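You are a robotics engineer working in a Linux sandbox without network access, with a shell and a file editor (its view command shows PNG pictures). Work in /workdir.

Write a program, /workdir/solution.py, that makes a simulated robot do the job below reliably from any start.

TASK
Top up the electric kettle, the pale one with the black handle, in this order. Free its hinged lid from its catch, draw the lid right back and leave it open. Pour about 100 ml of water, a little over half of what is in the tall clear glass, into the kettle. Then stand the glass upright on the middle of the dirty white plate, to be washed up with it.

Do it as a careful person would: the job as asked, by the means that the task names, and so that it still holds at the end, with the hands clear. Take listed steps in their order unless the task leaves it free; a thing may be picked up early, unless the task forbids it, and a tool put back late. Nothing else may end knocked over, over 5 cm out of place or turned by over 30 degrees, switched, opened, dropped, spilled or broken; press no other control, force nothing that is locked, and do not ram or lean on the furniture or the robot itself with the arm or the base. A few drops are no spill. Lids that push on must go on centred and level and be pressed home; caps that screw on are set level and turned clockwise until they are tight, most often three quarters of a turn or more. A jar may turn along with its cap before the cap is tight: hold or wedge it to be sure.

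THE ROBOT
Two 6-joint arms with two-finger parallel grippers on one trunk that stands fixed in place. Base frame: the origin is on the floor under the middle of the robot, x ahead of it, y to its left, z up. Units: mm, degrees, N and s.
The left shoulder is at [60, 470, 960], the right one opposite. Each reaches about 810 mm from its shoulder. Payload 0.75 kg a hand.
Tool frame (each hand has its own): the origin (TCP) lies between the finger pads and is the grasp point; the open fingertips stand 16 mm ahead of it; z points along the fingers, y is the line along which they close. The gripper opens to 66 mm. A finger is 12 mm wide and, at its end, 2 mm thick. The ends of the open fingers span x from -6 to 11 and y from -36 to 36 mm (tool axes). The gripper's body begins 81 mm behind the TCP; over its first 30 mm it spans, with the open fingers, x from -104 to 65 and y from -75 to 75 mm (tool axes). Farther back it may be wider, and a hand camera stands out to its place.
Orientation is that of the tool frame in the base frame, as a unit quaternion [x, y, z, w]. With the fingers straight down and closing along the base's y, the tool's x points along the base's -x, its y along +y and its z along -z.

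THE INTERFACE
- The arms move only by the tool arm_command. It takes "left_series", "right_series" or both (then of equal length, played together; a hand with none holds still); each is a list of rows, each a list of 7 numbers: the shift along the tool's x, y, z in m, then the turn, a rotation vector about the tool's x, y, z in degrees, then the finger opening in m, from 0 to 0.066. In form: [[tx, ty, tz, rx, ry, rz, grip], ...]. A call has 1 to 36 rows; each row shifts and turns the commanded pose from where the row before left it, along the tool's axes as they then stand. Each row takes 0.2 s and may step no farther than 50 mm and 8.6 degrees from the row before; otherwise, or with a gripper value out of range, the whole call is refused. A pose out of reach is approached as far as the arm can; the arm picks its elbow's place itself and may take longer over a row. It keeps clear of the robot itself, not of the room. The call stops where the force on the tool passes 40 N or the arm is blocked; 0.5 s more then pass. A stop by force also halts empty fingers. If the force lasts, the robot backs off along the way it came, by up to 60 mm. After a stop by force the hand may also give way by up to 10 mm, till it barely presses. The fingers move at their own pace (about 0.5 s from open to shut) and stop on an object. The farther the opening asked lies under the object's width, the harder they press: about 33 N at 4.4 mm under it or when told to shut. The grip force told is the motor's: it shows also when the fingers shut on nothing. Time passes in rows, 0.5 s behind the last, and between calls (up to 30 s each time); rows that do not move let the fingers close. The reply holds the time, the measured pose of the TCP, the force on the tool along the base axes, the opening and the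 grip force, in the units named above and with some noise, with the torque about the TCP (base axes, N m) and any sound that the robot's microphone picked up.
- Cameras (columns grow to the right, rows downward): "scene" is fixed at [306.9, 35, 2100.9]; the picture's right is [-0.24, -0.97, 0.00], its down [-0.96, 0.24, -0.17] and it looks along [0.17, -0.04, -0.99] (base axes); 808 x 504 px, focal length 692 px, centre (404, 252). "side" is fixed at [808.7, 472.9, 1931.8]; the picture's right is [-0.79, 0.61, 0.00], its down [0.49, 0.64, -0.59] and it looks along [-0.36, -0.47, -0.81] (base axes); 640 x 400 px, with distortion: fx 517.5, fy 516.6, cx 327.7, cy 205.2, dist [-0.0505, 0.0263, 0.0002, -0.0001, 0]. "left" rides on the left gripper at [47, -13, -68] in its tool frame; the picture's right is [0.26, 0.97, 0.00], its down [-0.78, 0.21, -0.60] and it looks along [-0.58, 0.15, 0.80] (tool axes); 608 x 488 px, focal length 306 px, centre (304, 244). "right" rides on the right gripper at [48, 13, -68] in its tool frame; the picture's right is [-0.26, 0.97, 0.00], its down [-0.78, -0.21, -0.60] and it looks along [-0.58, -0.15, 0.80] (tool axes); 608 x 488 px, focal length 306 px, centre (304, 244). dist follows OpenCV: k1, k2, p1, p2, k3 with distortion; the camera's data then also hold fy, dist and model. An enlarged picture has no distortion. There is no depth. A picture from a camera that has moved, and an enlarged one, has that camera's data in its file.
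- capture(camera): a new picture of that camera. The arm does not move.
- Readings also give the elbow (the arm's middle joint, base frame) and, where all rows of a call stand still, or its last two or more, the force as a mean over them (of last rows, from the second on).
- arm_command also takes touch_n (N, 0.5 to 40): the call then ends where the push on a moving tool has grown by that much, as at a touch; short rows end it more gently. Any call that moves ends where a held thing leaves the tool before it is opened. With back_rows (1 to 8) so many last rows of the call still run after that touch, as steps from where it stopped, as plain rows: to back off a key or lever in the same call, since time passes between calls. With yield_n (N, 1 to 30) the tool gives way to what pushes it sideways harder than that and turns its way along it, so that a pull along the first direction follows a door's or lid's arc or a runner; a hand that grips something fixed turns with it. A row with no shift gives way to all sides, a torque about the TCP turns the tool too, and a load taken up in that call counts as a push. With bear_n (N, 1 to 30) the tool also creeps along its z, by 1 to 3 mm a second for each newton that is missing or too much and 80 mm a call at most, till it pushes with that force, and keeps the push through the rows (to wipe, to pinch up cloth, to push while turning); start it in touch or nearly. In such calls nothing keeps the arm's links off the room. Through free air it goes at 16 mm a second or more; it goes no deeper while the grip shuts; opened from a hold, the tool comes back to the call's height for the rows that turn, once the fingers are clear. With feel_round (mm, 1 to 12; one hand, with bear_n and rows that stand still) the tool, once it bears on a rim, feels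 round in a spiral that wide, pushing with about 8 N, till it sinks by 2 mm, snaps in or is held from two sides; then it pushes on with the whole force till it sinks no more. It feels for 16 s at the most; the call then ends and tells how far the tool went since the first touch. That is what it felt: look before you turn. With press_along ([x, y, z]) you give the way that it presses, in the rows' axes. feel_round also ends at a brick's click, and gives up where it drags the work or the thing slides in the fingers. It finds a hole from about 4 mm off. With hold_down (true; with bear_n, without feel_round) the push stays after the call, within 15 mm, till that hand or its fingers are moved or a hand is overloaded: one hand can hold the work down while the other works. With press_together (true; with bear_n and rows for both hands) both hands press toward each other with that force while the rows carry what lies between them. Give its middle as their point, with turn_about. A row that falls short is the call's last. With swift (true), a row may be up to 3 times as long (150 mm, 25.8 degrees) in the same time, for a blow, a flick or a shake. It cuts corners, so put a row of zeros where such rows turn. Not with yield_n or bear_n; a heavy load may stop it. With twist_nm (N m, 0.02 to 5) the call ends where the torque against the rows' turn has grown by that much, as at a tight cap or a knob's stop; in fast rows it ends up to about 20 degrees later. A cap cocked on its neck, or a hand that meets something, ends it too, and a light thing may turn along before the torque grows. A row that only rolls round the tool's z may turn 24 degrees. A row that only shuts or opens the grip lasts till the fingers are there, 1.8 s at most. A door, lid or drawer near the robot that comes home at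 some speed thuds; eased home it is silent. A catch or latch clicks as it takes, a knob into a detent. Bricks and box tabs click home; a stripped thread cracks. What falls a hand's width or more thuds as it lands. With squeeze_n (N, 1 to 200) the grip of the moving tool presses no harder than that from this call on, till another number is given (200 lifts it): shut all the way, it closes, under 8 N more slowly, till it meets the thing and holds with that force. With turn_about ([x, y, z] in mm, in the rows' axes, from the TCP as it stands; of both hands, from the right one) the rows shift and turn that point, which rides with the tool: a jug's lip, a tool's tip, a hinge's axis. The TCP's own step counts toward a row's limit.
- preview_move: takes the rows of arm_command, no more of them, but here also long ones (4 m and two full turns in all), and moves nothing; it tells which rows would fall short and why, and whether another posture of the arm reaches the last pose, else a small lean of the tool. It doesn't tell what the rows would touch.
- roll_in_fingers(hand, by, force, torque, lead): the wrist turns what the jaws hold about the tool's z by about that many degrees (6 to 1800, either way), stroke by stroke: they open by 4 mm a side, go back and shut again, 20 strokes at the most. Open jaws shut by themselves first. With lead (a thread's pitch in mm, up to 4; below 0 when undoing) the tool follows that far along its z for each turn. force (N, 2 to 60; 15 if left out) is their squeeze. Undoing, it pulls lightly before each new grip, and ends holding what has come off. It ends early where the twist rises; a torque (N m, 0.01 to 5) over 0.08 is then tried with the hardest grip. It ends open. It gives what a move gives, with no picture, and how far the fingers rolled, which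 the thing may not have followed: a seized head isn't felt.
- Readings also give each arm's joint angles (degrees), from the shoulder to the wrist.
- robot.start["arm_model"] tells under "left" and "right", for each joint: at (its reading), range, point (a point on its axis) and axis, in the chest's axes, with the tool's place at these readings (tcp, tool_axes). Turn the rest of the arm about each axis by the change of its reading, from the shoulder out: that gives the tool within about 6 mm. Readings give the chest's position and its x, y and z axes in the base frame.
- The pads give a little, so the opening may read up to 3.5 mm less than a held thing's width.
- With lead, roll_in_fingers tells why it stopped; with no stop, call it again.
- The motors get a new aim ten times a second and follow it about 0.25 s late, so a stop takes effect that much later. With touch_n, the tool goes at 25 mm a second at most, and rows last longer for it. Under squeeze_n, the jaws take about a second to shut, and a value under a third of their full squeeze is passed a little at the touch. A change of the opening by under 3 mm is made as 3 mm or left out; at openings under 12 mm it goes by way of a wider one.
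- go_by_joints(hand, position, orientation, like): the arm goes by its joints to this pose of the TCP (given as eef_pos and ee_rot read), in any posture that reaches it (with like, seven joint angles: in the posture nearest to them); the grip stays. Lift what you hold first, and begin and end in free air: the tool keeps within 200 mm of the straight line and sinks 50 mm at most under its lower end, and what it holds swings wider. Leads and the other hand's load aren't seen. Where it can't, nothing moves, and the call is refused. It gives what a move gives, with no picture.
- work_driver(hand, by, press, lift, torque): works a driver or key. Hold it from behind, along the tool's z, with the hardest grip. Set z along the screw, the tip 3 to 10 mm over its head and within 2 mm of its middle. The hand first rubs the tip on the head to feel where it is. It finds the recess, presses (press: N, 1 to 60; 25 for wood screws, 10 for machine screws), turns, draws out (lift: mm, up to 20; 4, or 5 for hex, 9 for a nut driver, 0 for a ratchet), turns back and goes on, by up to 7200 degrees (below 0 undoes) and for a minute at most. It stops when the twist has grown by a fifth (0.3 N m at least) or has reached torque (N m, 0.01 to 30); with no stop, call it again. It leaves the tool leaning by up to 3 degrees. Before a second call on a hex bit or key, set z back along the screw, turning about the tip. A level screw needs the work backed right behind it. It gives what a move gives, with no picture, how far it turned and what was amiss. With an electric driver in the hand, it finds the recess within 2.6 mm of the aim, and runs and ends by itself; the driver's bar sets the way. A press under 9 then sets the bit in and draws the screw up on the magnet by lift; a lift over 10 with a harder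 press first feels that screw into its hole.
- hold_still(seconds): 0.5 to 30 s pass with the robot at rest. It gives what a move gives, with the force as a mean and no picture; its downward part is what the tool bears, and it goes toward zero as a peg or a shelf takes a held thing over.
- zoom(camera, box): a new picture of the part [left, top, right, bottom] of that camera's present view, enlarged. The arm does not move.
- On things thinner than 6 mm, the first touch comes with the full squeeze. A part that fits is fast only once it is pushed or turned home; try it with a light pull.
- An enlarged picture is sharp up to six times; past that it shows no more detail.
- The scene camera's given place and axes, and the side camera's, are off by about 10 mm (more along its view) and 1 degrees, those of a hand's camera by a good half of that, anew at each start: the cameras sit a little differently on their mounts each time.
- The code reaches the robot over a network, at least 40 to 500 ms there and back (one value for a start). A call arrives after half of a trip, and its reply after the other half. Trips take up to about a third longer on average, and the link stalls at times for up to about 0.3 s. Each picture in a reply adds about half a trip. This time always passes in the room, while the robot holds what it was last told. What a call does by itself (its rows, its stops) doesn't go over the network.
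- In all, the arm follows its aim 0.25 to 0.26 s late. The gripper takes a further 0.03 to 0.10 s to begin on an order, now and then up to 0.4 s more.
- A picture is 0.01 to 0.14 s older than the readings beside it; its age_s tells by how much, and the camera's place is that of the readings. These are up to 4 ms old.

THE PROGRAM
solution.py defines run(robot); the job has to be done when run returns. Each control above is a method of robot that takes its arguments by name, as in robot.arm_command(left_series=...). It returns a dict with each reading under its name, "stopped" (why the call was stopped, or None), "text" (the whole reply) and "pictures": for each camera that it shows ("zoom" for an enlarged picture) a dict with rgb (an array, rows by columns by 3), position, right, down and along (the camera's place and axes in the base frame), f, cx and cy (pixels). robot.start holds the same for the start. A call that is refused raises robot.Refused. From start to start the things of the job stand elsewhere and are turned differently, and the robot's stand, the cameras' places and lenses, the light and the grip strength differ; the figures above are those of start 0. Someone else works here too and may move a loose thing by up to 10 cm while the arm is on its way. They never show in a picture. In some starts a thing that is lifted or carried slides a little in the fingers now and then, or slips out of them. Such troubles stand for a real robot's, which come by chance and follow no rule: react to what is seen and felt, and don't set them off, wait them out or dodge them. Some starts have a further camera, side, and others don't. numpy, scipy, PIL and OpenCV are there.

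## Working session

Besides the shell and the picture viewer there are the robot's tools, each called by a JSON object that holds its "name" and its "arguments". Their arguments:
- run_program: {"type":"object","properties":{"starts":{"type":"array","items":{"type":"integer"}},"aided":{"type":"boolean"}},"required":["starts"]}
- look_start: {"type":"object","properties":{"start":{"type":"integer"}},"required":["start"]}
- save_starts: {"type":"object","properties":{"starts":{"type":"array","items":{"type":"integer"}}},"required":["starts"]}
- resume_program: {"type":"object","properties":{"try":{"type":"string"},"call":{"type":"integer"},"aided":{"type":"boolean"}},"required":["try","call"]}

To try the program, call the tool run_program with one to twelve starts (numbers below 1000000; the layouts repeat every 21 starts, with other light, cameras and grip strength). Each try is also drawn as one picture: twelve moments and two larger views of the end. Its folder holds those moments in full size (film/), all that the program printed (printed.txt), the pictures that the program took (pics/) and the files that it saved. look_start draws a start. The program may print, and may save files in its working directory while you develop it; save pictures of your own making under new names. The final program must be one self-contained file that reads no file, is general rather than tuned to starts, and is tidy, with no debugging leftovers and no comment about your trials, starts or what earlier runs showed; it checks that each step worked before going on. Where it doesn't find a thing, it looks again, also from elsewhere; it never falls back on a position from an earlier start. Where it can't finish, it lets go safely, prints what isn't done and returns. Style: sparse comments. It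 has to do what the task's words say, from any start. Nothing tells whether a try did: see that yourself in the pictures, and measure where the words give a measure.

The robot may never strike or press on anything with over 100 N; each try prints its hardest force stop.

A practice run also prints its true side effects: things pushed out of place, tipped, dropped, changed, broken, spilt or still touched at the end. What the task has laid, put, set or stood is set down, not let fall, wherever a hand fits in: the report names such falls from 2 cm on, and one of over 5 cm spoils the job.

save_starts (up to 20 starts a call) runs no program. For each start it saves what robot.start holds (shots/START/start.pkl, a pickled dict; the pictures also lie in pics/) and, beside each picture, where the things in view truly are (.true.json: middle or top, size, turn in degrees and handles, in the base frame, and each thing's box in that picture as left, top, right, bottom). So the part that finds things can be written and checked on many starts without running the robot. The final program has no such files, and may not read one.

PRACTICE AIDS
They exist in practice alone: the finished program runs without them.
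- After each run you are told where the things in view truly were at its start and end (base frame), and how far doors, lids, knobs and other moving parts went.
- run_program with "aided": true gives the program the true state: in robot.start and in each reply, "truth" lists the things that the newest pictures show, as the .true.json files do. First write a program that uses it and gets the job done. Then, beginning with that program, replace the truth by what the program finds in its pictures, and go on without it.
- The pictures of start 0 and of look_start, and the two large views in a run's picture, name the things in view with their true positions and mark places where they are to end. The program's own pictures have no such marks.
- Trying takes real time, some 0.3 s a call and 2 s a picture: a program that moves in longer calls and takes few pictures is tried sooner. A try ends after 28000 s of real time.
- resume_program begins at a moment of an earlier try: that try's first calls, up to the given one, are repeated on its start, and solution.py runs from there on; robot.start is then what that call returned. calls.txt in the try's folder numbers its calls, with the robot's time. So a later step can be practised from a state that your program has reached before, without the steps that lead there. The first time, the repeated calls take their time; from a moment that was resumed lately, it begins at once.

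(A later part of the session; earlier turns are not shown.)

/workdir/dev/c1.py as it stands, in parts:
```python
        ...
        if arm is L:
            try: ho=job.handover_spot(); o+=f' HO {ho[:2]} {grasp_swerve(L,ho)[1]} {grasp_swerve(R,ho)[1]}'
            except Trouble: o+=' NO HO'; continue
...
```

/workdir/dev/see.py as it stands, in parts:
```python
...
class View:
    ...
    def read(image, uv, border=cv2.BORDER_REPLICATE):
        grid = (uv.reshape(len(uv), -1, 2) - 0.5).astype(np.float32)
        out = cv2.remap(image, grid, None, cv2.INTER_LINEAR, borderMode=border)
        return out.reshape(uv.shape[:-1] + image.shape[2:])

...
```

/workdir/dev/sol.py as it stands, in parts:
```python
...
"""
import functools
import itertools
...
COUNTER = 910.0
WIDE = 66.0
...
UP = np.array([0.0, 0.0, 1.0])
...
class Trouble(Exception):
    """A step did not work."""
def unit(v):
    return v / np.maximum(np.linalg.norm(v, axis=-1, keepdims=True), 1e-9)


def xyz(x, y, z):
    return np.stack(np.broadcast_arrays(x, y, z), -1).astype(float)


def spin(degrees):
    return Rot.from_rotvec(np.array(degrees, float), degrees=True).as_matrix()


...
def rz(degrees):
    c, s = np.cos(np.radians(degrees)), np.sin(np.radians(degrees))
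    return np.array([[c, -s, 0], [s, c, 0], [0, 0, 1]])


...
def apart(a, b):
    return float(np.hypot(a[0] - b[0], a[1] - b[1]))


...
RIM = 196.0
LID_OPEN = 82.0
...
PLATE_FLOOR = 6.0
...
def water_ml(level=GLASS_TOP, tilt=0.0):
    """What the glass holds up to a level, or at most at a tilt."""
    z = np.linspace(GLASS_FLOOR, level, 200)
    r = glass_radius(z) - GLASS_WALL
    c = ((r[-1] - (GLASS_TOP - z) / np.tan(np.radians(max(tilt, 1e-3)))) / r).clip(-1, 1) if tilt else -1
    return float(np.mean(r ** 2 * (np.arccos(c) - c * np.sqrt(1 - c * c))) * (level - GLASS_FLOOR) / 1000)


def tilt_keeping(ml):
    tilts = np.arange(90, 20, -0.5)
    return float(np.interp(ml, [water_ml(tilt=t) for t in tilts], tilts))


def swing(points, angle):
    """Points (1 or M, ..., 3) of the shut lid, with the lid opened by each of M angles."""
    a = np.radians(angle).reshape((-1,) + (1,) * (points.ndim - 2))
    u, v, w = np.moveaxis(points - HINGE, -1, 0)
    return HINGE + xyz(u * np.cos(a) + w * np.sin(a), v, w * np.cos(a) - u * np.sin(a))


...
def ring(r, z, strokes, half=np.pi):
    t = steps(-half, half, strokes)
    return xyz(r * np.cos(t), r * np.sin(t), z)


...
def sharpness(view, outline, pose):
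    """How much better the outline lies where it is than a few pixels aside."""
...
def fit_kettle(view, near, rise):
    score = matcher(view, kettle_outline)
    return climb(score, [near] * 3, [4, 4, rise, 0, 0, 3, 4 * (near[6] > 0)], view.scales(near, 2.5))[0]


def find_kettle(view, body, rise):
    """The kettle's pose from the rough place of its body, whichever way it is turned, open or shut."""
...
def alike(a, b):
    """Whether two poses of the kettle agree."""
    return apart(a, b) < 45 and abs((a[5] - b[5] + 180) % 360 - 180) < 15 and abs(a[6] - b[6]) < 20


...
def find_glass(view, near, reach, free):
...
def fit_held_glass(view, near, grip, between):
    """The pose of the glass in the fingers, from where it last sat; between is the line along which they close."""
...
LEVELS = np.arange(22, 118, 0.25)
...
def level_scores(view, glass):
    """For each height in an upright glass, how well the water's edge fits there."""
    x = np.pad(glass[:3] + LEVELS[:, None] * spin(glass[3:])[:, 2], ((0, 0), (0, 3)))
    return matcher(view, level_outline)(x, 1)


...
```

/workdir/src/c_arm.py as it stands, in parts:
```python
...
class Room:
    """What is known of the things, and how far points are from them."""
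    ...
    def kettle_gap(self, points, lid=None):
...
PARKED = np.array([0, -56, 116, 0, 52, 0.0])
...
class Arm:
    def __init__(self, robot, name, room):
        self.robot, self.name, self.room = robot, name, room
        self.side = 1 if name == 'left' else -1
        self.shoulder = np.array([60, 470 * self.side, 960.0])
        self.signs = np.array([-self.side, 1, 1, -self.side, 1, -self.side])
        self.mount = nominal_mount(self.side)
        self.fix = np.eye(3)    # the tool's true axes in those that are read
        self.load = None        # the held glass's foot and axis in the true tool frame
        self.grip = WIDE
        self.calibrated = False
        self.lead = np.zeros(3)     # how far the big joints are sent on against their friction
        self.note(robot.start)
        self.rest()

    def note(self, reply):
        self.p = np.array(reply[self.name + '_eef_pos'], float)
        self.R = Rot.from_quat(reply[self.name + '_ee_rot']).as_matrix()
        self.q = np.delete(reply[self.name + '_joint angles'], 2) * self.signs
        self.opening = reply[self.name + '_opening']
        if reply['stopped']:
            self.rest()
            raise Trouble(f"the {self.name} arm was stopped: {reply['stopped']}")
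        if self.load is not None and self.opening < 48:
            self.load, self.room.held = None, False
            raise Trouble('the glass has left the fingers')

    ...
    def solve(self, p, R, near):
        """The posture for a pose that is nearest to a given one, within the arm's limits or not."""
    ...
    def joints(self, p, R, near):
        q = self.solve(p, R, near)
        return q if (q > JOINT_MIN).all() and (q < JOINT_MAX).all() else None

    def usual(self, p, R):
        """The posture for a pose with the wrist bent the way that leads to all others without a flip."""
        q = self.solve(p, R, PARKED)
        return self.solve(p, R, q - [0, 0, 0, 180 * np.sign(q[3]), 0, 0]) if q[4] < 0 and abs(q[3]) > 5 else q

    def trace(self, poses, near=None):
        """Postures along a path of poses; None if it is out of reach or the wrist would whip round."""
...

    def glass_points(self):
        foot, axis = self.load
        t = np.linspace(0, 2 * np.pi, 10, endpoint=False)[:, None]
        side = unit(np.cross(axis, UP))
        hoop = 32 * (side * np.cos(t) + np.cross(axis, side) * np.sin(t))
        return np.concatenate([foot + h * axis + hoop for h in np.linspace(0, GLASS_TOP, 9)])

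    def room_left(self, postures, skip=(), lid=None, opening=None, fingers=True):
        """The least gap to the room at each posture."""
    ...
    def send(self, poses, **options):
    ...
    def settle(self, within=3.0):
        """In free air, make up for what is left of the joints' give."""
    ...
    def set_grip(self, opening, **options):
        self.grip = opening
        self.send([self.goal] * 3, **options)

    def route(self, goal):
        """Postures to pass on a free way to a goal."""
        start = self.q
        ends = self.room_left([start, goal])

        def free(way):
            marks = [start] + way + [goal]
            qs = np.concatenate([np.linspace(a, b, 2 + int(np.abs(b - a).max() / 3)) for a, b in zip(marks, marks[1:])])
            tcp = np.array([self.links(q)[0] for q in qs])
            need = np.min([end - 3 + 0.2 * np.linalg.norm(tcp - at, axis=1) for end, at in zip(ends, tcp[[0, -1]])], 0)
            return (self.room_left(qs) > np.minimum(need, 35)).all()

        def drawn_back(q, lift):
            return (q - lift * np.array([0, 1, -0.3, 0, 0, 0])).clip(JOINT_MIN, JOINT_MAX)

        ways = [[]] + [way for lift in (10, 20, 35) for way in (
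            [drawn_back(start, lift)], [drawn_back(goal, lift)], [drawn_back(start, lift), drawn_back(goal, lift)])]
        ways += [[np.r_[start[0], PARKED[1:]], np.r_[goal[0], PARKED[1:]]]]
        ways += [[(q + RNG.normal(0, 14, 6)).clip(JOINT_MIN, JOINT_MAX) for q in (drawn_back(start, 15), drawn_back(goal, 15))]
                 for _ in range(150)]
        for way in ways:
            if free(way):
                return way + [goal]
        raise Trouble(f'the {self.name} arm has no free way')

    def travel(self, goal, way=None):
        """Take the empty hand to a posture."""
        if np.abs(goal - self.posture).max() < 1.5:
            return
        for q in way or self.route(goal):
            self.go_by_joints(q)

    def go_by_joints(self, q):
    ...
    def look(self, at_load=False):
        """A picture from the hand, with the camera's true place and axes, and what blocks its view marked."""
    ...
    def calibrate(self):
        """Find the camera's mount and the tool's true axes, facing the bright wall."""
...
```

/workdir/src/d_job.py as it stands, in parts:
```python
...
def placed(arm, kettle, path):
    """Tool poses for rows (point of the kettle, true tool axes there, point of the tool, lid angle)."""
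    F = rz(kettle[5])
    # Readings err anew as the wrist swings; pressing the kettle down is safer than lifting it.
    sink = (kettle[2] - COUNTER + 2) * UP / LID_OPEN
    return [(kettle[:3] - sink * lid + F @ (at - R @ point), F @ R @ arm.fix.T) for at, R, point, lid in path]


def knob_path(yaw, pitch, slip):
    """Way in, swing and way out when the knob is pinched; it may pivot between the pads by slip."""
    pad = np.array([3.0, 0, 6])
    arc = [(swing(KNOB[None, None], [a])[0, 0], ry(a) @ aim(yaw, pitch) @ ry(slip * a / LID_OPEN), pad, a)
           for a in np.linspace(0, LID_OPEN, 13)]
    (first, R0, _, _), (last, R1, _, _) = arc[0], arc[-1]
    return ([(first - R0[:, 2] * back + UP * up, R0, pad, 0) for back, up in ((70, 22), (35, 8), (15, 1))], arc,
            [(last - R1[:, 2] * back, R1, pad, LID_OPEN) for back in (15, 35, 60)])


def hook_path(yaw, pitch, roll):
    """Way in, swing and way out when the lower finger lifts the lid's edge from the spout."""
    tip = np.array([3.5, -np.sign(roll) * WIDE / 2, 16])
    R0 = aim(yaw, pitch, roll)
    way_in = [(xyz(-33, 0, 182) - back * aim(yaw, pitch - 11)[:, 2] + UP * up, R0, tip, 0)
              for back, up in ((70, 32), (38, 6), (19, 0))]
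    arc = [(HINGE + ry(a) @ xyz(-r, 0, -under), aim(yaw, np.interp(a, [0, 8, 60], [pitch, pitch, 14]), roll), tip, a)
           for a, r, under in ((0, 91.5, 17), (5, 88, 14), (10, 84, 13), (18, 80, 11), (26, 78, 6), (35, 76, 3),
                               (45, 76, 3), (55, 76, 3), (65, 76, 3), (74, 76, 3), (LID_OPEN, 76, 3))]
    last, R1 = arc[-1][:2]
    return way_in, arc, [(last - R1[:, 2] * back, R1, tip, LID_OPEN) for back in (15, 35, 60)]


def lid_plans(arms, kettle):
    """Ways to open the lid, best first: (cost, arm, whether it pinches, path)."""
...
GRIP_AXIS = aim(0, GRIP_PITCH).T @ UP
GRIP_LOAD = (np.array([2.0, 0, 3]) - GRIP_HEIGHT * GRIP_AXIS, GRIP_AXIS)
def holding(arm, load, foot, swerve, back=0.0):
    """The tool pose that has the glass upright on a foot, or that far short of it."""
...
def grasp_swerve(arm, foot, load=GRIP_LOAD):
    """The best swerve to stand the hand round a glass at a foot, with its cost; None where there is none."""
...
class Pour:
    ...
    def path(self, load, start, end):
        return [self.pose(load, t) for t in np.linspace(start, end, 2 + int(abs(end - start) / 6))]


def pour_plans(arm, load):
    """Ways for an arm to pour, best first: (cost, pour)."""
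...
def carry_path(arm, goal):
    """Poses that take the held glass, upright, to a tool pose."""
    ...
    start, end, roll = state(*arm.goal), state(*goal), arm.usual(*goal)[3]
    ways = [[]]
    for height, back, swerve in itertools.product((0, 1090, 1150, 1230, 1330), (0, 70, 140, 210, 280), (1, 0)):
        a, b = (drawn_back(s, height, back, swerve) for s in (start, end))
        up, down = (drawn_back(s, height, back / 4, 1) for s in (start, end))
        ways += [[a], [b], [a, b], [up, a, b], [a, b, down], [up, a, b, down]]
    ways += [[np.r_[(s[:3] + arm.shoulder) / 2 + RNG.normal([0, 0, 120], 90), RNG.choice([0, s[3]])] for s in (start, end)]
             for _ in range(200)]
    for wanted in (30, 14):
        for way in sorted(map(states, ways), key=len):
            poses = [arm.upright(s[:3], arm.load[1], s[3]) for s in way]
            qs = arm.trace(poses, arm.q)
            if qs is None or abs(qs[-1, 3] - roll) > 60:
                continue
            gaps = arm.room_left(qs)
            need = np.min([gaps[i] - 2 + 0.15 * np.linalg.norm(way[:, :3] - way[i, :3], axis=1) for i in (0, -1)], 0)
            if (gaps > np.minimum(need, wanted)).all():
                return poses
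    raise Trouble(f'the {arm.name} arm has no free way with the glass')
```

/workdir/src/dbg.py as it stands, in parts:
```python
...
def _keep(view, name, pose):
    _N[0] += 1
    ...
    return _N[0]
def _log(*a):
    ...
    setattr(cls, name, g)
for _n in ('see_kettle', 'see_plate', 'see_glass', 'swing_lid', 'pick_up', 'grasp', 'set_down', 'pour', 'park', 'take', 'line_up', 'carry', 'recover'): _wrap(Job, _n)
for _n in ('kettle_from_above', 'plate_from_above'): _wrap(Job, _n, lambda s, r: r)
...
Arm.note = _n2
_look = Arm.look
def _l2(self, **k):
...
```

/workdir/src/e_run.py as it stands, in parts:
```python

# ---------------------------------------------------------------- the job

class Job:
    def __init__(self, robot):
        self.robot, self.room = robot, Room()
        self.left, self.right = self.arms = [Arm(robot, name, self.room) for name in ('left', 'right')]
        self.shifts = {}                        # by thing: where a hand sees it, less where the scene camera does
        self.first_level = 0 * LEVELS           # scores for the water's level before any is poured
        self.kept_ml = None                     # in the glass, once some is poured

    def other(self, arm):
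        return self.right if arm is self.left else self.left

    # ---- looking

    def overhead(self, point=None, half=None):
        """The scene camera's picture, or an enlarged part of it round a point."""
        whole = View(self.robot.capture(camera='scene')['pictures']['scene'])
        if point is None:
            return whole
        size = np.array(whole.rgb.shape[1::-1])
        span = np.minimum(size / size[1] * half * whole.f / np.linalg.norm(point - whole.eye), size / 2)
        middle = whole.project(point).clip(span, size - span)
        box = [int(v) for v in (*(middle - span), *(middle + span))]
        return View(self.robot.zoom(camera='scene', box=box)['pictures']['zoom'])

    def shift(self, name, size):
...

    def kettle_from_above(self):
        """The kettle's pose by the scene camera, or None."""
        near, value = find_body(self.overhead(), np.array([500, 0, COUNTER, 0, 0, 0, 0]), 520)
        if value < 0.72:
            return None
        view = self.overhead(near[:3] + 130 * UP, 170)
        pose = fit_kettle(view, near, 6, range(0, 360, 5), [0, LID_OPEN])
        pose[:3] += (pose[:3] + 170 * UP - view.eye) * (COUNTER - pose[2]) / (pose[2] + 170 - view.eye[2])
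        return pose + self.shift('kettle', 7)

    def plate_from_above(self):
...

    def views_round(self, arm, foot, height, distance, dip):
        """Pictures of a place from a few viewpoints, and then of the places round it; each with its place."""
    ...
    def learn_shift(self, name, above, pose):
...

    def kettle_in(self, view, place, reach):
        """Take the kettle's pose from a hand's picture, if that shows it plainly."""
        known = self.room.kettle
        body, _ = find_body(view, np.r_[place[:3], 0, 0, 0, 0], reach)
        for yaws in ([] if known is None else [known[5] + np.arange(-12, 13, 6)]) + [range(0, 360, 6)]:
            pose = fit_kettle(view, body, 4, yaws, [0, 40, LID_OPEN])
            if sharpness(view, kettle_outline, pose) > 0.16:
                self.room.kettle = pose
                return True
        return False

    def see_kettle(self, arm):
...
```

```bash
cd /workdir; python3 - <<'E'
p='src/e_run.py'; s=open(p).read()
head='''

# ---------------------------------------------------------------- the job

class Job:
    def __init__(self, robot):
        self.robot, self.room = robot, Room()
        self.left, self.right = self.arms = [Arm(robot, name, self.room) for name in ('left', 'right')]
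        self.shifts = {}            # by thing: where a hand sees it, less where the scene camera does
        self.kettle_picture = None  # from above, when a hand last saw the kettle
        self.first_levels = []      # scores for the water's level before any is poured
        self.full_ml = self.kept_ml = None
        self.todo = ['opening the lid', 'pouring the water', 'standing the glass on the plate']

    def other(self, arm):
        return self.right if arm is self.left else self.left

    def holder(self):
        return next((arm for arm in self.arms if arm.load is not None), None)

    def park(self, *arms):
        for arm in arms:
            arm.travel(PARKED)

'''
a=s.index('    # ---- looking'); b=s.index('    def kettle_in(')
mid=s[a:b].replace("pose = fit_kettle(view, near, 6, range(0, 360, 5), [0, LID_OPEN])","pose = find_kettle(view, near, 6)").replace("value < 0.72","value < 0.68")
rest='''    def see_kettle(self, arm, anew):
        """Look at the kettle till two looks agree; anew where it may stand elsewhere."""
        room, above = self.room, None
        if anew:
            self.park(*self.arms)
            above = self.kettle_from_above()
            if above is not None and (room.kettle is None or apart(above, room.kettle) > 25):
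                room.kettle = above
        for view, place in self.views_round(arm, room.kettle, 150, 270, 32):
            pose = find_kettle(view, find_body(view, np.r_[place, 0, 0, 0, 0], 130)[0], 4)
            if sharpness(view, kettle_outline, pose) > 0.16:
                before, room.kettle = room.kettle, pose
                if before is not None and alike(before, pose):
                    self.kettle_picture = self.overhead()
                    return self.learn_shift('kettle', above, pose)
        raise Trouble('the kettle is not found')

    def kettle_stays(self):
        """Whether the kettle and its lid look from above as they did when a hand last saw them."""
        kettle = self.room.kettle - self.shift('kettle', 7)
        top = np.concatenate([ring(62, RIM, 3), swing(ring(50, 200, 3)[None], kettle[6:])[0]]).reshape(-1, 3)
        return likeness(self.kettle_picture, self.overhead(), kettle[:3] + top @ rz(kettle[5]).T) > 0.55

    def see_plate(self):
        above = self.plate_from_above()
        if above is not None:
            self.room.plate = above
        for view, place in self.views_round(self.right, self.room.plate, 0, 380, 50):
            pose, _ = find_plate(view, np.r_[place, 0, 0, 0], 130, 4)
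            if sharpness(view, plate_outline, pose) > 0.25:
                self.room.plate = pose
                return self.learn_shift('plate', above, pose)
        raise Trouble('the plate is not found')

    def could_stand(self, feet):
        return self.room.kettle_gap((feet + 20 * UP)[None])[0] > 12

    def see_glass(self, arm):
        room = self.room
        last = room.glass
        if last is None:
            last = (room.plate[:3] + room.kettle[:3]) / 2 + 28 * unit(room.kettle[:3] - room.plate[:3])
        for view, place in self.views_round(arm, last, 70, 280, 33):
            pose = find_glass(view, np.r_[place, 0, 0, 0], 150, self.could_stand)
            room.glass = pose if sharpness(view, glass_outline, pose) > 0.17 else None
            if room.glass is not None:
                return
        raise Trouble('the glass is not found')

    def survey(self):
        for arm in self.arms:
            arm.calibrate()
        self.room.kettle = self.kettle_from_above()
        if self.room.kettle is None:
            self.see_kettle(self.left, False)
            self.park(self.left)
        self.see_plate()
        self.see_glass(self.right)

    # ---- the lid

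    def open_lid(self):
        if self.room.glass is None or self.room.plate is None:
            self.survey()
        arm = self.left
        self.see_kettle(arm, True)
        for attempt in range(5):
            if self.room.kettle[6] > LID_OPEN - 8:
                return
            plans = lid_plans(self.arms, self.room.kettle)
            if not plans or attempt == 4:
                break
            _, arm, pinch, parts = plans[attempt % len(plans)]
            self.park(self.other(arm))
            swung = self.swing_lid(arm, pinch, *parts)
            self.see_kettle(arm, not swung)
        raise Trouble('the lid could not be opened')

    def swing_lid(self, arm, pinch, way_in, arc, way_out):
        """Gives False where the kettle or its knob is not where it was seen."""
        room = self.room

        def follow(path, *pace):
            arm.follow(placed(arm, room.kettle, path), *pace)

        arm.travel(arm.trace(placed(arm, room.kettle, way_in + arc))[0])
        for station in way_in[:2]:
            follow([station])
            view = arm.look()
            pose = fit_kettle(view, room.kettle, 3)
            if sharpness(view, kettle_outline, pose) < 0.11 or apart(pose, room.kettle) > 20:
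                follow(way_in[:1])
                return False
            room.kettle = pose
        follow(way_in[1:2])
        arm.settle()
        follow(way_in[2:] + arc[:1], 8)
        if pinch:
            arm.settle()
            arm.set_grip(0, squeeze_n=18)
            arm.wait(0.8)
            if not 17 < arm.opening < 30:
                arm.set_grip(WIDE, squeeze_n=200)
                follow(way_in[::-1])
                return False
        follow(arc[1:], 5, 3.5)
        room.kettle[6] = LID_OPEN
        if pinch:
            arm.set_grip(50, squeeze_n=200)
        follow(way_out, 12)
        arm.set_grip(WIDE)
        return True

    # ---- the glass

    def see_load(self, arm):
        """Look how the glass sits in the fingers; gives the scores for the water's level."""
        view = arm.look(at_load=True)
        R = arm.R @ arm.fix
        axis = R @ arm.load[1]
        lean = unit(np.cross(UP, axis)) * np.degrees(np.arccos(axis[2].clip(-1, 1)))
        pose = fit_held_glass(view, np.r_[arm.p + R @ arm.load[0], lean], arm.p, R[:, 1])
        if sharpness(view, held_outline, pose) < 0.08:
            return 0 * LEVELS
        arm.load = R.T @ (pose[:3] - arm.p), R.T @ spin(pose[3:]) @ UP
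        scores = level_scores(view, pose)
        if self.full_ml is None:
            self.first_levels.append(scores)
        return scores

    def take(self, arm):
        """Get the glass into a hand; where that can't reach it, the other stands it nearer first."""
        other = self.other(arm)
        if arm.load is not None:
            return
        if other.load is None and self.room.glass is not None and grasp_swerve(arm, self.room.glass[:3]) is not None:
            if self.pick_up(arm):
                return
        if other.load is not None or self.pick_up(other):
            self.set_down(other, self.free_spot(self.arms))
        if not self.pick_up(arm):
            raise Trouble(f'the {arm.name} hand cannot get at the glass')

    def pick_up(self, arm):
        """Gives False where the glass stands out of this hand's reach."""
        self.park(self.other(arm))
        for attempt in range(4):
            self.see_glass(arm)
            way = grasp_swerve(arm, self.room.glass[:3])
            if way is None:
                return False
            if self.grasp(arm, way[1]):
                return True
        raise Trouble('the glass could not be taken')

    def grasp(self, arm, swerve):
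        room = self.room

        def station(back, up=0):
            return holding(arm, GRIP_LOAD, room.glass[:3] + UP * up, swerve, back)

        arm.travel(arm.usual(*station(115, 20)))
        for back, up, reach in ((115, 20, 21), (66, 4, 6), (34, 0, 3)):
            arm.follow([station(back, up)])
            view = arm.look()
            pose = find_glass(view, room.glass, reach, self.could_stand)
            if sharpness(view, glass_outline, pose) < 0.15:
                arm.follow([station(115, 20)])
                return False
            room.glass = pose
        arm.follow([station(32)])
        arm.settle(2)
        arm.follow([station(0)], 8)
        arm.set_grip(0)
        if arm.opening < 50:
            arm.set_grip(WIDE)
            arm.follow([station(115, 20)], 12)
            return False
        arm.load, room.held = GRIP_LOAD, True
        self.see_load(arm)
        arm.follow([station(0, 50)], 10)
        self.see_load(arm)
        if arm.holds_well():
            return True
        self.set_down(arm, room.glass[:3])
        return False

    def carry(self, arm, goal):
        for attempt in range(3):
            arm.follow(carry_path(arm, goal), 22, 4)
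            if abs(arm.q[3] - arm.usual(*goal)[3]) < 100:
                return
            arm.posture = arm.q

    def free_spot(self, arms):
        """A free place on the counter where these hands can get at the glass."""
        room = self.room
        front = min(room.glass[0], room.plate[0] - 30)
        feet = [xyz(x, y, COUNTER) for x in front + np.arange(0, 175, 25) for y in np.arange(-200, 200, 20)]
        spots = []
        for foot in [xyz(*room.glass[:2], COUNTER)] + feet:
            gap = room.gap((foot + 20 * UP)[None, None], ('glass', 'counter'))[0, 0] - 32
            ways = [grasp_swerve(arm, foot) for arm in arms] if gap > 20 and foot[0] < room.plate[0] + 140 else [None]
            if None not in ways:
                spots.append((sum(way[0] for way in ways) + max(0, 70 - gap) / 15 + apart(foot, room.glass) / 150, foot))
        if not spots:
            raise Trouble('there is no free place for the glass')
        return min(spots, key=lambda spot: spot[0])[1]

    def set_down(self, arm, foot, again=None):
        """Stand the glass on a foot; again gives that place anew, once the glass is over it."""
        room = self.room

        def station(up, back=0):
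            return holding(arm, load, foot + UP * up, way[1], back)

        for attempt in range(3):
            load, way = arm.load, grasp_swerve(arm, foot, arm.load)
            if way is None:
                raise Trouble(f'the {arm.name} hand cannot stand the glass there')
            self.carry(arm, station(50))
            before, foot = foot, again() if again else foot
            if apart(before, foot) < 10:
                break
        self.see_load(arm)
        load = arm.load
        arm.follow([station(16)], 10)
        arm.settle()
        for down in range(4, 35, 5):
            arm.follow([station(-down)], 3)
            short = arm.p[2] - arm.goal[0][2]
            print('down', down, round(short, 1))
            if short > 5:
                break
        foot = foot + UP * (short - down)
        arm.load, room.held, room.glass = None, False, np.r_[foot, 0, 0, 0]
        arm.set_grip(WIDE)
        arm.follow([station(0, 45)], 8)
        arm.follow([station(20, 115)])

    # ---- pouring

    def pourer(self):
        """The arm that is to pour; the left one has to hand the glass over afterwards."""
        costs = {arm: plans[0][0] for arm in self.arms for plans in [pour_plans(arm, GRIP_LOAD)] if plans}
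        if len(costs) == 2:
            try:
                self.free_spot(self.arms)
                costs[self.left] += 3
            except Trouble:
                return self.right
        if not costs:
            raise Trouble('no hand can pour into the kettle')
        return min(costs, key=costs.get)

    def line_up(self, arm):
        """Bring the glass beside the kettle's mouth; gives the way to pour."""
        for attempt in range(3):
            plans, load = pour_plans(arm, arm.load), arm.load
            if not plans:
                raise Trouble(f'the {arm.name} hand cannot pour')
            self.check_kettle()
            self.carry(arm, plans[0][1].pose(load, 0))
            arm.wait(1.5)
            self.see_load(arm)
            if not arm.holds_well():
                break
            if np.linalg.norm(arm.load[0] - load[0]) < 8:
                return plans[0][1]
        raise Trouble('the glass slides in the fingers')

    def check_kettle(self):
        if not self.kettle_stays():
            raise Trouble('the kettle or its lid has moved')

    def tip(self, arm, pour, target):
        """Tip the glass to a tilt and back; gives the tilt that it truly reached."""
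        def true_tilt():
            arm.look()
            return arm.tilt()

        brim = min(tilt_keeping(self.kept_ml), target) - 7
        self.check_kettle()
        try:
            arm.follow(pour.path(arm.load, 0, brim), 15, 4)
            arm.settle()
            tilt = target - 1.5 + (brim - true_tilt()).clip(-3, 3)
            arm.follow(pour.path(arm.load, brim, tilt), 5, 0.7)
            self.kept_ml = min(self.kept_ml, water_ml(tilt=tilt))
            for _ in range(3):
                more = min(target - true_tilt(), 3)
                if more < 0.3:
                    break
                arm.follow(pour.path(arm.load, tilt, tilt + more), 5, 0.5)
                tilt += more
            arm.wait(3)
            return true_tilt()
        finally:
            if arm.load is not None:
                if arm.tilt() > brim:
                    arm.follow(pour.path(arm.load, arm.tilt(), brim)[1:], 10, 2.5)
                    arm.wait(1)
                arm.follow(pour.path(arm.load, min(arm.tilt(), brim), 0), 15, 4)

    def top_up(self):
        arm = self.holder() or self.pourer()
        self.take(arm)
        pour = self.line_up(arm)
        if self.full_ml is None:
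            self.full_ml = self.kept_ml = water_ml(LEVELS[(sum(self.first_levels) * (LEVELS > 66)).argmax()])
        for ml in (80, 100):
            reached = self.tip(arm, pour, tilt_keeping(self.full_ml - ml))
            self.kept_ml = water_ml(tilt=reached)
            arm.wait(2)
            print(arm.name, 'full', round(self.full_ml), 'tilt', round(reached, 1), 'model', round(self.kept_ml), 'seen', round(water_ml(LEVELS[self.see_load(arm).argmax()])))

    # ---- the plate

    def plate_middle(self):
        above = self.plate_from_above()
        if above is not None:
            self.room.plate = above
        return self.room.plate[:3] + PLATE_FLOOR * UP

    def stand_glass(self):
        self.take(self.right)
        self.set_down(self.right, self.plate_middle(), self.plate_middle)
        self.see_glass(self.right)
        self.park(*self.arms)
        if apart(self.room.glass, self.plate_middle()) > 18:
            raise Trouble('the glass does not stand on the middle of the plate')

    # ---- all steps

    def let_go(self):
        """Stand the glass somewhere free, and take both hands away."""
        for arm in self.arms:
            arm.regain()
        if self.holder():
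            self.set_down(self.holder(), self.free_spot([self.holder()]))
        for arm in self.arms:
            arm.back_off()
        self.park(*self.arms)

    def lid_stays_open(self):
        return self.kettle_picture is not None and self.room.kettle[6] > LID_OPEN - 8 and self.kettle_stays()

    def work(self):
        steps = dict(zip(self.todo, (self.open_lid, self.top_up, self.stand_glass)))
        lid, trouble = self.todo[0], None
        for attempt in range(6):
            try:
                if trouble:
                    self.let_go()
                if lid not in self.todo and not self.lid_stays_open():
                    self.todo.insert(0, lid)
                while self.todo:
                    steps[self.todo[0]]()
                    del self.todo[0]
                if self.lid_stays_open():
                    return None
                trouble = 'the kettle or its lid has moved'
            except (Trouble, self.robot.Refused) as caught:
                trouble = str(caught)
        with contextlib.suppress(Trouble, self.robot.Refused):
            self.let_go()
        return trouble


def run(robot):
    job = Job(robot)
    trouble = job.work()
    if trouble:
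        print(f"Not done: {', '.join(job.todo) or 'the last check'} ({trouble}).")
'''
open(p,'w').write(head+mid+rest)
p='src/a_base.py'; s=open(p).read()
s=s.replace("import functools","import contextlib\nimport functools")
open(p,'w').write(s)
p='src/c_arm.py'; s=open(p).read()
s=s.replace('''            self.rest()
            raise Trouble(f"the''','''            self.rest()
            self.stopped = True
            raise Trouble(f"the''')
s=s.replace('''            self.load, self.room.held = None, False
''','''            self.room.glass = np.r_[self.p[:2], COUNTER, 0, 0, 0]
            self.load, self.room.held = None, False
''')
s=s.replace("        self.calibrated = False\n","        self.calibrated = self.stopped = False\n")
s=s.replace('''    def route(self''','''    def wait(self, seconds):
        self.send([self.goal] * round(seconds / 0.2))

    def regain(self):
        """After a stop the motors' aim is unknown: set it anew, a little higher."""
        if self.stopped:
            self.stopped = False
            self.go_by_joints(self.solve(self.p + 12 * UP, self.R, self.q))

    def back_off(self):
        """Open the fingers and, where they are close to something, draw them straight back."""
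        self.set_grip(WIDE, squeeze_n=200)
        if self.room_left([self.q])[0] < 25:
            p, R = self.goal
            way = [(p - R[:, 2] * back, R) for back in (25, 50, 75)]
            self.follow([pose for pose in way if self.joints(*pose, self.q) is not None] or [self.goal], 10)

    def route(self''')
s=s.replace('''    def glass_points(self)''','''    def tilt(self):
        return float(np.degrees(np.arccos((self.R @ self.fix @ self.load[1])[2].clip(-1, 1))))

    def holds_well(self):
        foot, axis = self.load
        return -foot @ axis < 92 and axis @ GRIP_AXIS > np.cos(np.radians(12))

    def glass_points(self)''')
open(p,'w').write(s)
p='src/d_job.py'; s=open(p).read()
s=s.replace("for a in np.linspace(0, LID_OPEN, 13)]","for a in np.linspace(0, LID_OPEN + 5, 14)]")
s=s.replace("(74, 76, 3), (LID_OPEN, 76, 3))]","(75, 76, 3), (LID_OPEN + 3, 76, 3))]")
s=s.replace("for wanted in (30, 14):","for wanted, whip in ((30, 18), (14, 32)):").replace("abs(qs[-1, 3] - roll) > 60:","abs(qs[-1, 3] - roll) > 60 or np.abs(np.diff(qs[:, 3])).max() > whip:")
open(p,'w').write(s)
p='src/dbg.py'; s=open(p).read()
s=s.replace("'pour', 'park', 'take', 'line_up', 'carry', 'recover')","'tip', 'take', 'line_up', 'carry', 'let_go', 'open_lid', 'top_up', 'stand_glass')")
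s=s.replace("_look = Arm.look",'''_lk = likeness
def likeness(*a):
    v = _lk(*a); _log('  likeness', round(v, 2)); return v
_fp = find_plate
def find_plate(view, near, reach, rise):
    r = _fp(view, near, reach, rise); _log(f'  #{_keep(view, "plate_outline", r[0])} find_plate {r[0]} {r[1]:.2f}'); return r
_fb = find_body
def find_body(view, near, reach):
    r = _fb(view, near, reach); _log(f'  find_body {r[0]} {r[1]:.2f}'); return r
_print = print
def print(*a): _log('  PRINT', *a); _print(*a) if a[0] != 'down' else None
_look = Arm.look''')
open(p,'w').write(s)
E
sed -i 's/job.handover_spot()/job.free_spot(job.arms)/' dev/c1.py; sh dev/build.sh; python3 -m pyflakes dev/sol.py 2>&1 | head
```

```text
python3.13: No module named pyflakes
```

{"name": "run_program", "arguments": {"starts": [7,3,4], "aided": true}}

```text
start 7: the program ran to its end; ended at 142 s after 102 calls; force stops 0; side effects: glass is still touched; picture: runs/018_start7/film.png
truly, at the start (base frame, mm): kettle lid middle [367.0, 38.0, 1109.0], turned to -0.0 degrees (shut 0.0, open 82.0); tall glass middle [519.0, -167.0, 985.0], turned 144.0 degrees; electric kettle middle [390.0, 54.0, 1008.0], turned 37.0 degrees; plate top [430.0, -370.0, 916.0], turned -90.0 degrees; dinner plate middle [430.0, -370.0, 922.0], turned -90.0 degrees; dial middle [570.0, 570.0, 958.0], turned to 0.0 degrees (shut 0.0, open 355.0); dish brush middle [560.0, -555.0, 930.0], turned -82.0 degrees; kitchen timer middle [570.0, 570.0, 927.0], turned -65.0 degrees; fork middle [625.0, -555.0, 921.0], turned -87.0 degrees; cutlery drawer middle [489.0, -468.0, 774.0], slid to 0.0 (shut 0.0, open 420.0)
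truly, at the end (base frame, mm): kettle lid middle [407.0, 63.0, 1166.0], turned to 82.0 degrees (shut 0.0, open 82.0); tall glass middle [236.0, 121.0, 1084.0], turned 146.0 degrees; electric kettle middle [390.0, 49.0, 1008.0], turned 38.0 degrees; plate top [430.0, -370.0, 916.0], turned -90.0 degrees; kettle switch middle [468.0, -13.0, 932.0], turned to 0.0 degrees (shut 0.0, open 14.0); dial middle [570.0, 570.0, 958.0], turned to 0.0 degrees (shut 0.0, open 355.0); kitchen timer middle [570.0, 570.0, 927.0], turned -65.0 degrees
truly, parts that move: kettle lid turns from 0 (shut) to 82 (open) degrees: -0 at the start, -0 to 82 on the way, 82 at the end; dial turns from 0 (shut) to 355 (open) degrees: 0 at the start, 0 to 0 on the way, 0 at the end; cutlery drawer slides from 0 (shut) to 420 (open) mm: 0 at the start, 0 to 0 on the way, 0 at the end; kettle switch turns from 0 (shut) to 14 (open) degrees: -0 at the start, -0 to -0 on the way, 0 at the end
Traceback (most recent call last):
  File "solution.py", line 1604, in run
    try: _run(_Spy(robot))
         ~~~~^^^^^^^^^^^^^
  File "solution.py", line 1503, in run
    trouble = job.work()
  File "solution.py", line 1489, in work
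    steps[self.todo[0]]()
    ~~~~~~~~~~~~~~~~~~~^^
  File "solution.py", line 1543, in g
    try: r = f(self, *a, **k)
             ~^^^^^^^^^^^^^^^
  File "solution.py", line 1443, in top_up
    reached = self.tip(arm, pour, tilt_keeping(self.full_ml - ml))
  File "solution.py", line 1543, in g
    try: r = f(self, *a, **k)
             ~^^^^^^^^^^^^^^^
  File "solution.py", line 1418, in tip
    tilt = target - 1.5 + (brim - true_tilt()).clip(-3, 3)
                          ^^^^^^^^^^^^^^^^^^^^^^^^^
AttributeError: 'float' object has no attribute 'clip'

start 3: the program ran to its end; ended at 129 s after 90 calls; force stops 0; side effects: glass is still touched; glass does not stay where it was left; picture: runs/018_start3/film.png
truly, at the start (base frame, mm): kettle lid middle [585.0, 238.0, 1109.0], turned to -0.0 degrees (shut 0.0, open 82.0); tall glass middle [559.0, 33.0, 985.0], turned 123.0 degrees; electric kettle middle [609.0, 223.0, 1008.0], turned -30.0 degrees; plate top [580.0, -220.0, 916.0], turned -90.0 degrees; dinner plate middle [580.0, -220.0, 922.0], turned -90.0 degrees
truly, at the end (base frame, mm): kettle lid middle [632.0, 211.0, 1166.0], turned to 82.0 degrees (shut 0.0, open 82.0); tall glass middle [597.0, 395.0, 1085.0], turned 111.0 degrees; electric kettle middle [613.0, 221.0, 1008.0], turned -31.0 degrees; plate top [580.0, -220.0, 916.0], turned -90.0 degrees; kettle switch middle [584.0, 126.0, 932.0], turned to 0.0 degrees (shut 0.0, open 14.0); milk jug middle [895.0, 440.0, 960.0], turned 10.0 degrees; dial middle [720.0, 720.0, 958.0], turned to 0.0 degrees (shut 0.0, open 355.0); teaspoon middle [830.0, 180.0, 917.0], turned 5.0 degrees; kitchen timer middle [720.0, 720.0, 927.0], turned -65.0 degrees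; kettle base middle [900.0, 610.0, 921.0], turned -140.0 degrees; teapot lid middle [1021.0, 296.0, 1039.0], turned -80.0 degrees
truly, parts that move: kettle lid turns from 0 (shut) to 82 (open) degrees: -0 at the start, -0 to 82 on the way, 82 at the end; kettle switch turns from 0 (shut) to 14 (open) degrees: -0 at the start, -0 to -0 on the way, 0 at the end; dial turns from 0 (shut) to 355 (open) degrees: 0 at the start, 0 to 0 on the way, 0 at the end
Traceback (most recent call last):
  File "solution.py", line 1604, in run
    try: _run(_Spy(robot))
         ~~~~^^^^^^^^^^^^^
  File "solution.py", line 1503, in run
    trouble = job.work()
  File "solution.py", line 1489, in work
    steps[self.todo[0]]()
    ~~~~~~~~~~~~~~~~~~~^^
  File "solution.py", line 1543, in g
    try: r = f(self, *a, **k)
             ~^^^^^^^^^^^^^^^
  File "solution.py", line 1443, in top_up
    reached = self.tip(arm, pour, tilt_keeping(self.full_ml - ml))
  File "solution.py", line 1543, in g
    try: r = f(self, *a, **k)
             ~^^^^^^^^^^^^^^^
  File "solution.py", line 1418, in tip
    tilt = target - 1.5 + (brim - true_tilt()).clip(-3, 3)
                          ^^^^^^^^^^^^^^^^^^^^^^^^^
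AttributeError: 'float' object has no attribute 'clip'

start 4: the program ran to its end; ended at 214 s after 152 calls; force stops 3, the hardest at 40 N; side effects: glass is still touched; picture: runs/018_start4/film.png
truly, at the start (base frame, mm): kettle lid middle [411.0, 102.0, 1109.0], turned to -0.0 degrees (shut 0.0, open 82.0); tall glass middle [438.0, -144.0, 985.0], turned 158.0 degrees; electric kettle middle [428.0, 79.0, 1008.0], turned -53.0 degrees; plate top [430.0, -370.0, 916.0], turned -90.0 degrees; dinner plate middle [430.0, -370.0, 922.0], turned -90.0 degrees; dial middle [570.0, 570.0, 958.0], turned to 0.0 degrees (shut 0.0, open 355.0); dish brush middle [560.0, -555.0, 930.0], turned -82.0 degrees; kitchen timer middle [570.0, 570.0, 927.0], turned -65.0 degrees; fork middle [625.0, -555.0, 921.0], turned -87.0 degrees; cutlery drawer middle [489.0, -468.0, 774.0], slid to 0.0 (shut 0.0, open 420.0)
truly, at the end (base frame, mm): kettle lid middle [447.0, 55.0, 1166.0], turned to 81.9 degrees (shut 0.0, open 82.0); tall glass middle [515.0, 222.0, 1081.0], turned 126.0 degrees; electric kettle middle [434.0, 72.0, 1008.0], turned -53.0 degrees; plate top [430.0, -370.0, 916.0], turned -90.0 degrees; milk jug middle [745.0, 290.0, 960.0], turned 10.0 degrees; kettle switch middle [370.0, -5.0, 932.0], turned to 0.0 degrees (shut 0.0, open 14.0); teaspoon middle [680.0, 30.0, 917.0], turned 5.0 degrees; teapot lid middle [871.0, 146.0, 1039.0], turned -80.0 degrees; dial middle [570.0, 570.0, 958.0], turned to 0.0 degrees (shut 0.0, open 355.0); kettle base middle [750.0, 460.0, 921.0], turned -140.0 degrees; dinner plate middle [430.0, -370.0, 922.0], turned -90.0 degrees; teapot middle [870.0, 150.0, 969.0], turned -80.0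 degrees; kitchen timer middle [570.0, 570.0, 927.0], turned -65.0 degrees; mug middle [770.0, -60.0, 957.0], turned -115.0 degrees; dish brush middle [560.0, -555.0, 930.0], turned -82.0 degrees
truly, parts that move: kettle lid turns from 0 (shut) to 82 (open) degrees: -0 at the start, -0 to 81.9 on the way, 81.9 at the end; dial turns from 0 (shut) to 355 (open) degrees: 0 at the start, 0 to 0 on the way, 0 at the end; cutlery drawer slides from 0 (shut) to 420 (open) mm: 0 at the start, 0 to 0 on the way, 0 at the end; kettle switch turns from 0 (shut) to 14 (open) degrees: -0 at the start, -0 to -0 on the way, 0 at the end
Traceback (most recent call last):
  File "solution.py", line 1604, in run
    try: _run(_Spy(robot))
         ~~~~^^^^^^^^^^^^^
  File "solution.py", line 1503, in run
    trouble = job.work()
  File "solution.py", line 1489, in work
    steps[self.todo[0]]()
    ~~~~~~~~~~~~~~~~~~~^^
  File "solution.py", line 1543, in g
    try: r = f(self, *a, **k)
             ~^^^^^^^^^^^^^^^
  File "solution.py", line 1443, in top_up
    reached = self.tip(arm, pour, tilt_keeping(self.full_ml - ml))
  File "solution.py", line 1543, in g
    try: r = f(self, *a, **k)
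             ~^^^^^^^^^^^^^^^
  File "solution.py", line 1418, in tip
    tilt = target - 1.5 + (brim - true_tilt()).clip(-3, 3)
                          ^^^^^^^^^^^^^^^^^^^^^^^^^
AttributeError: 'float' object has no attribute 'clip'
```

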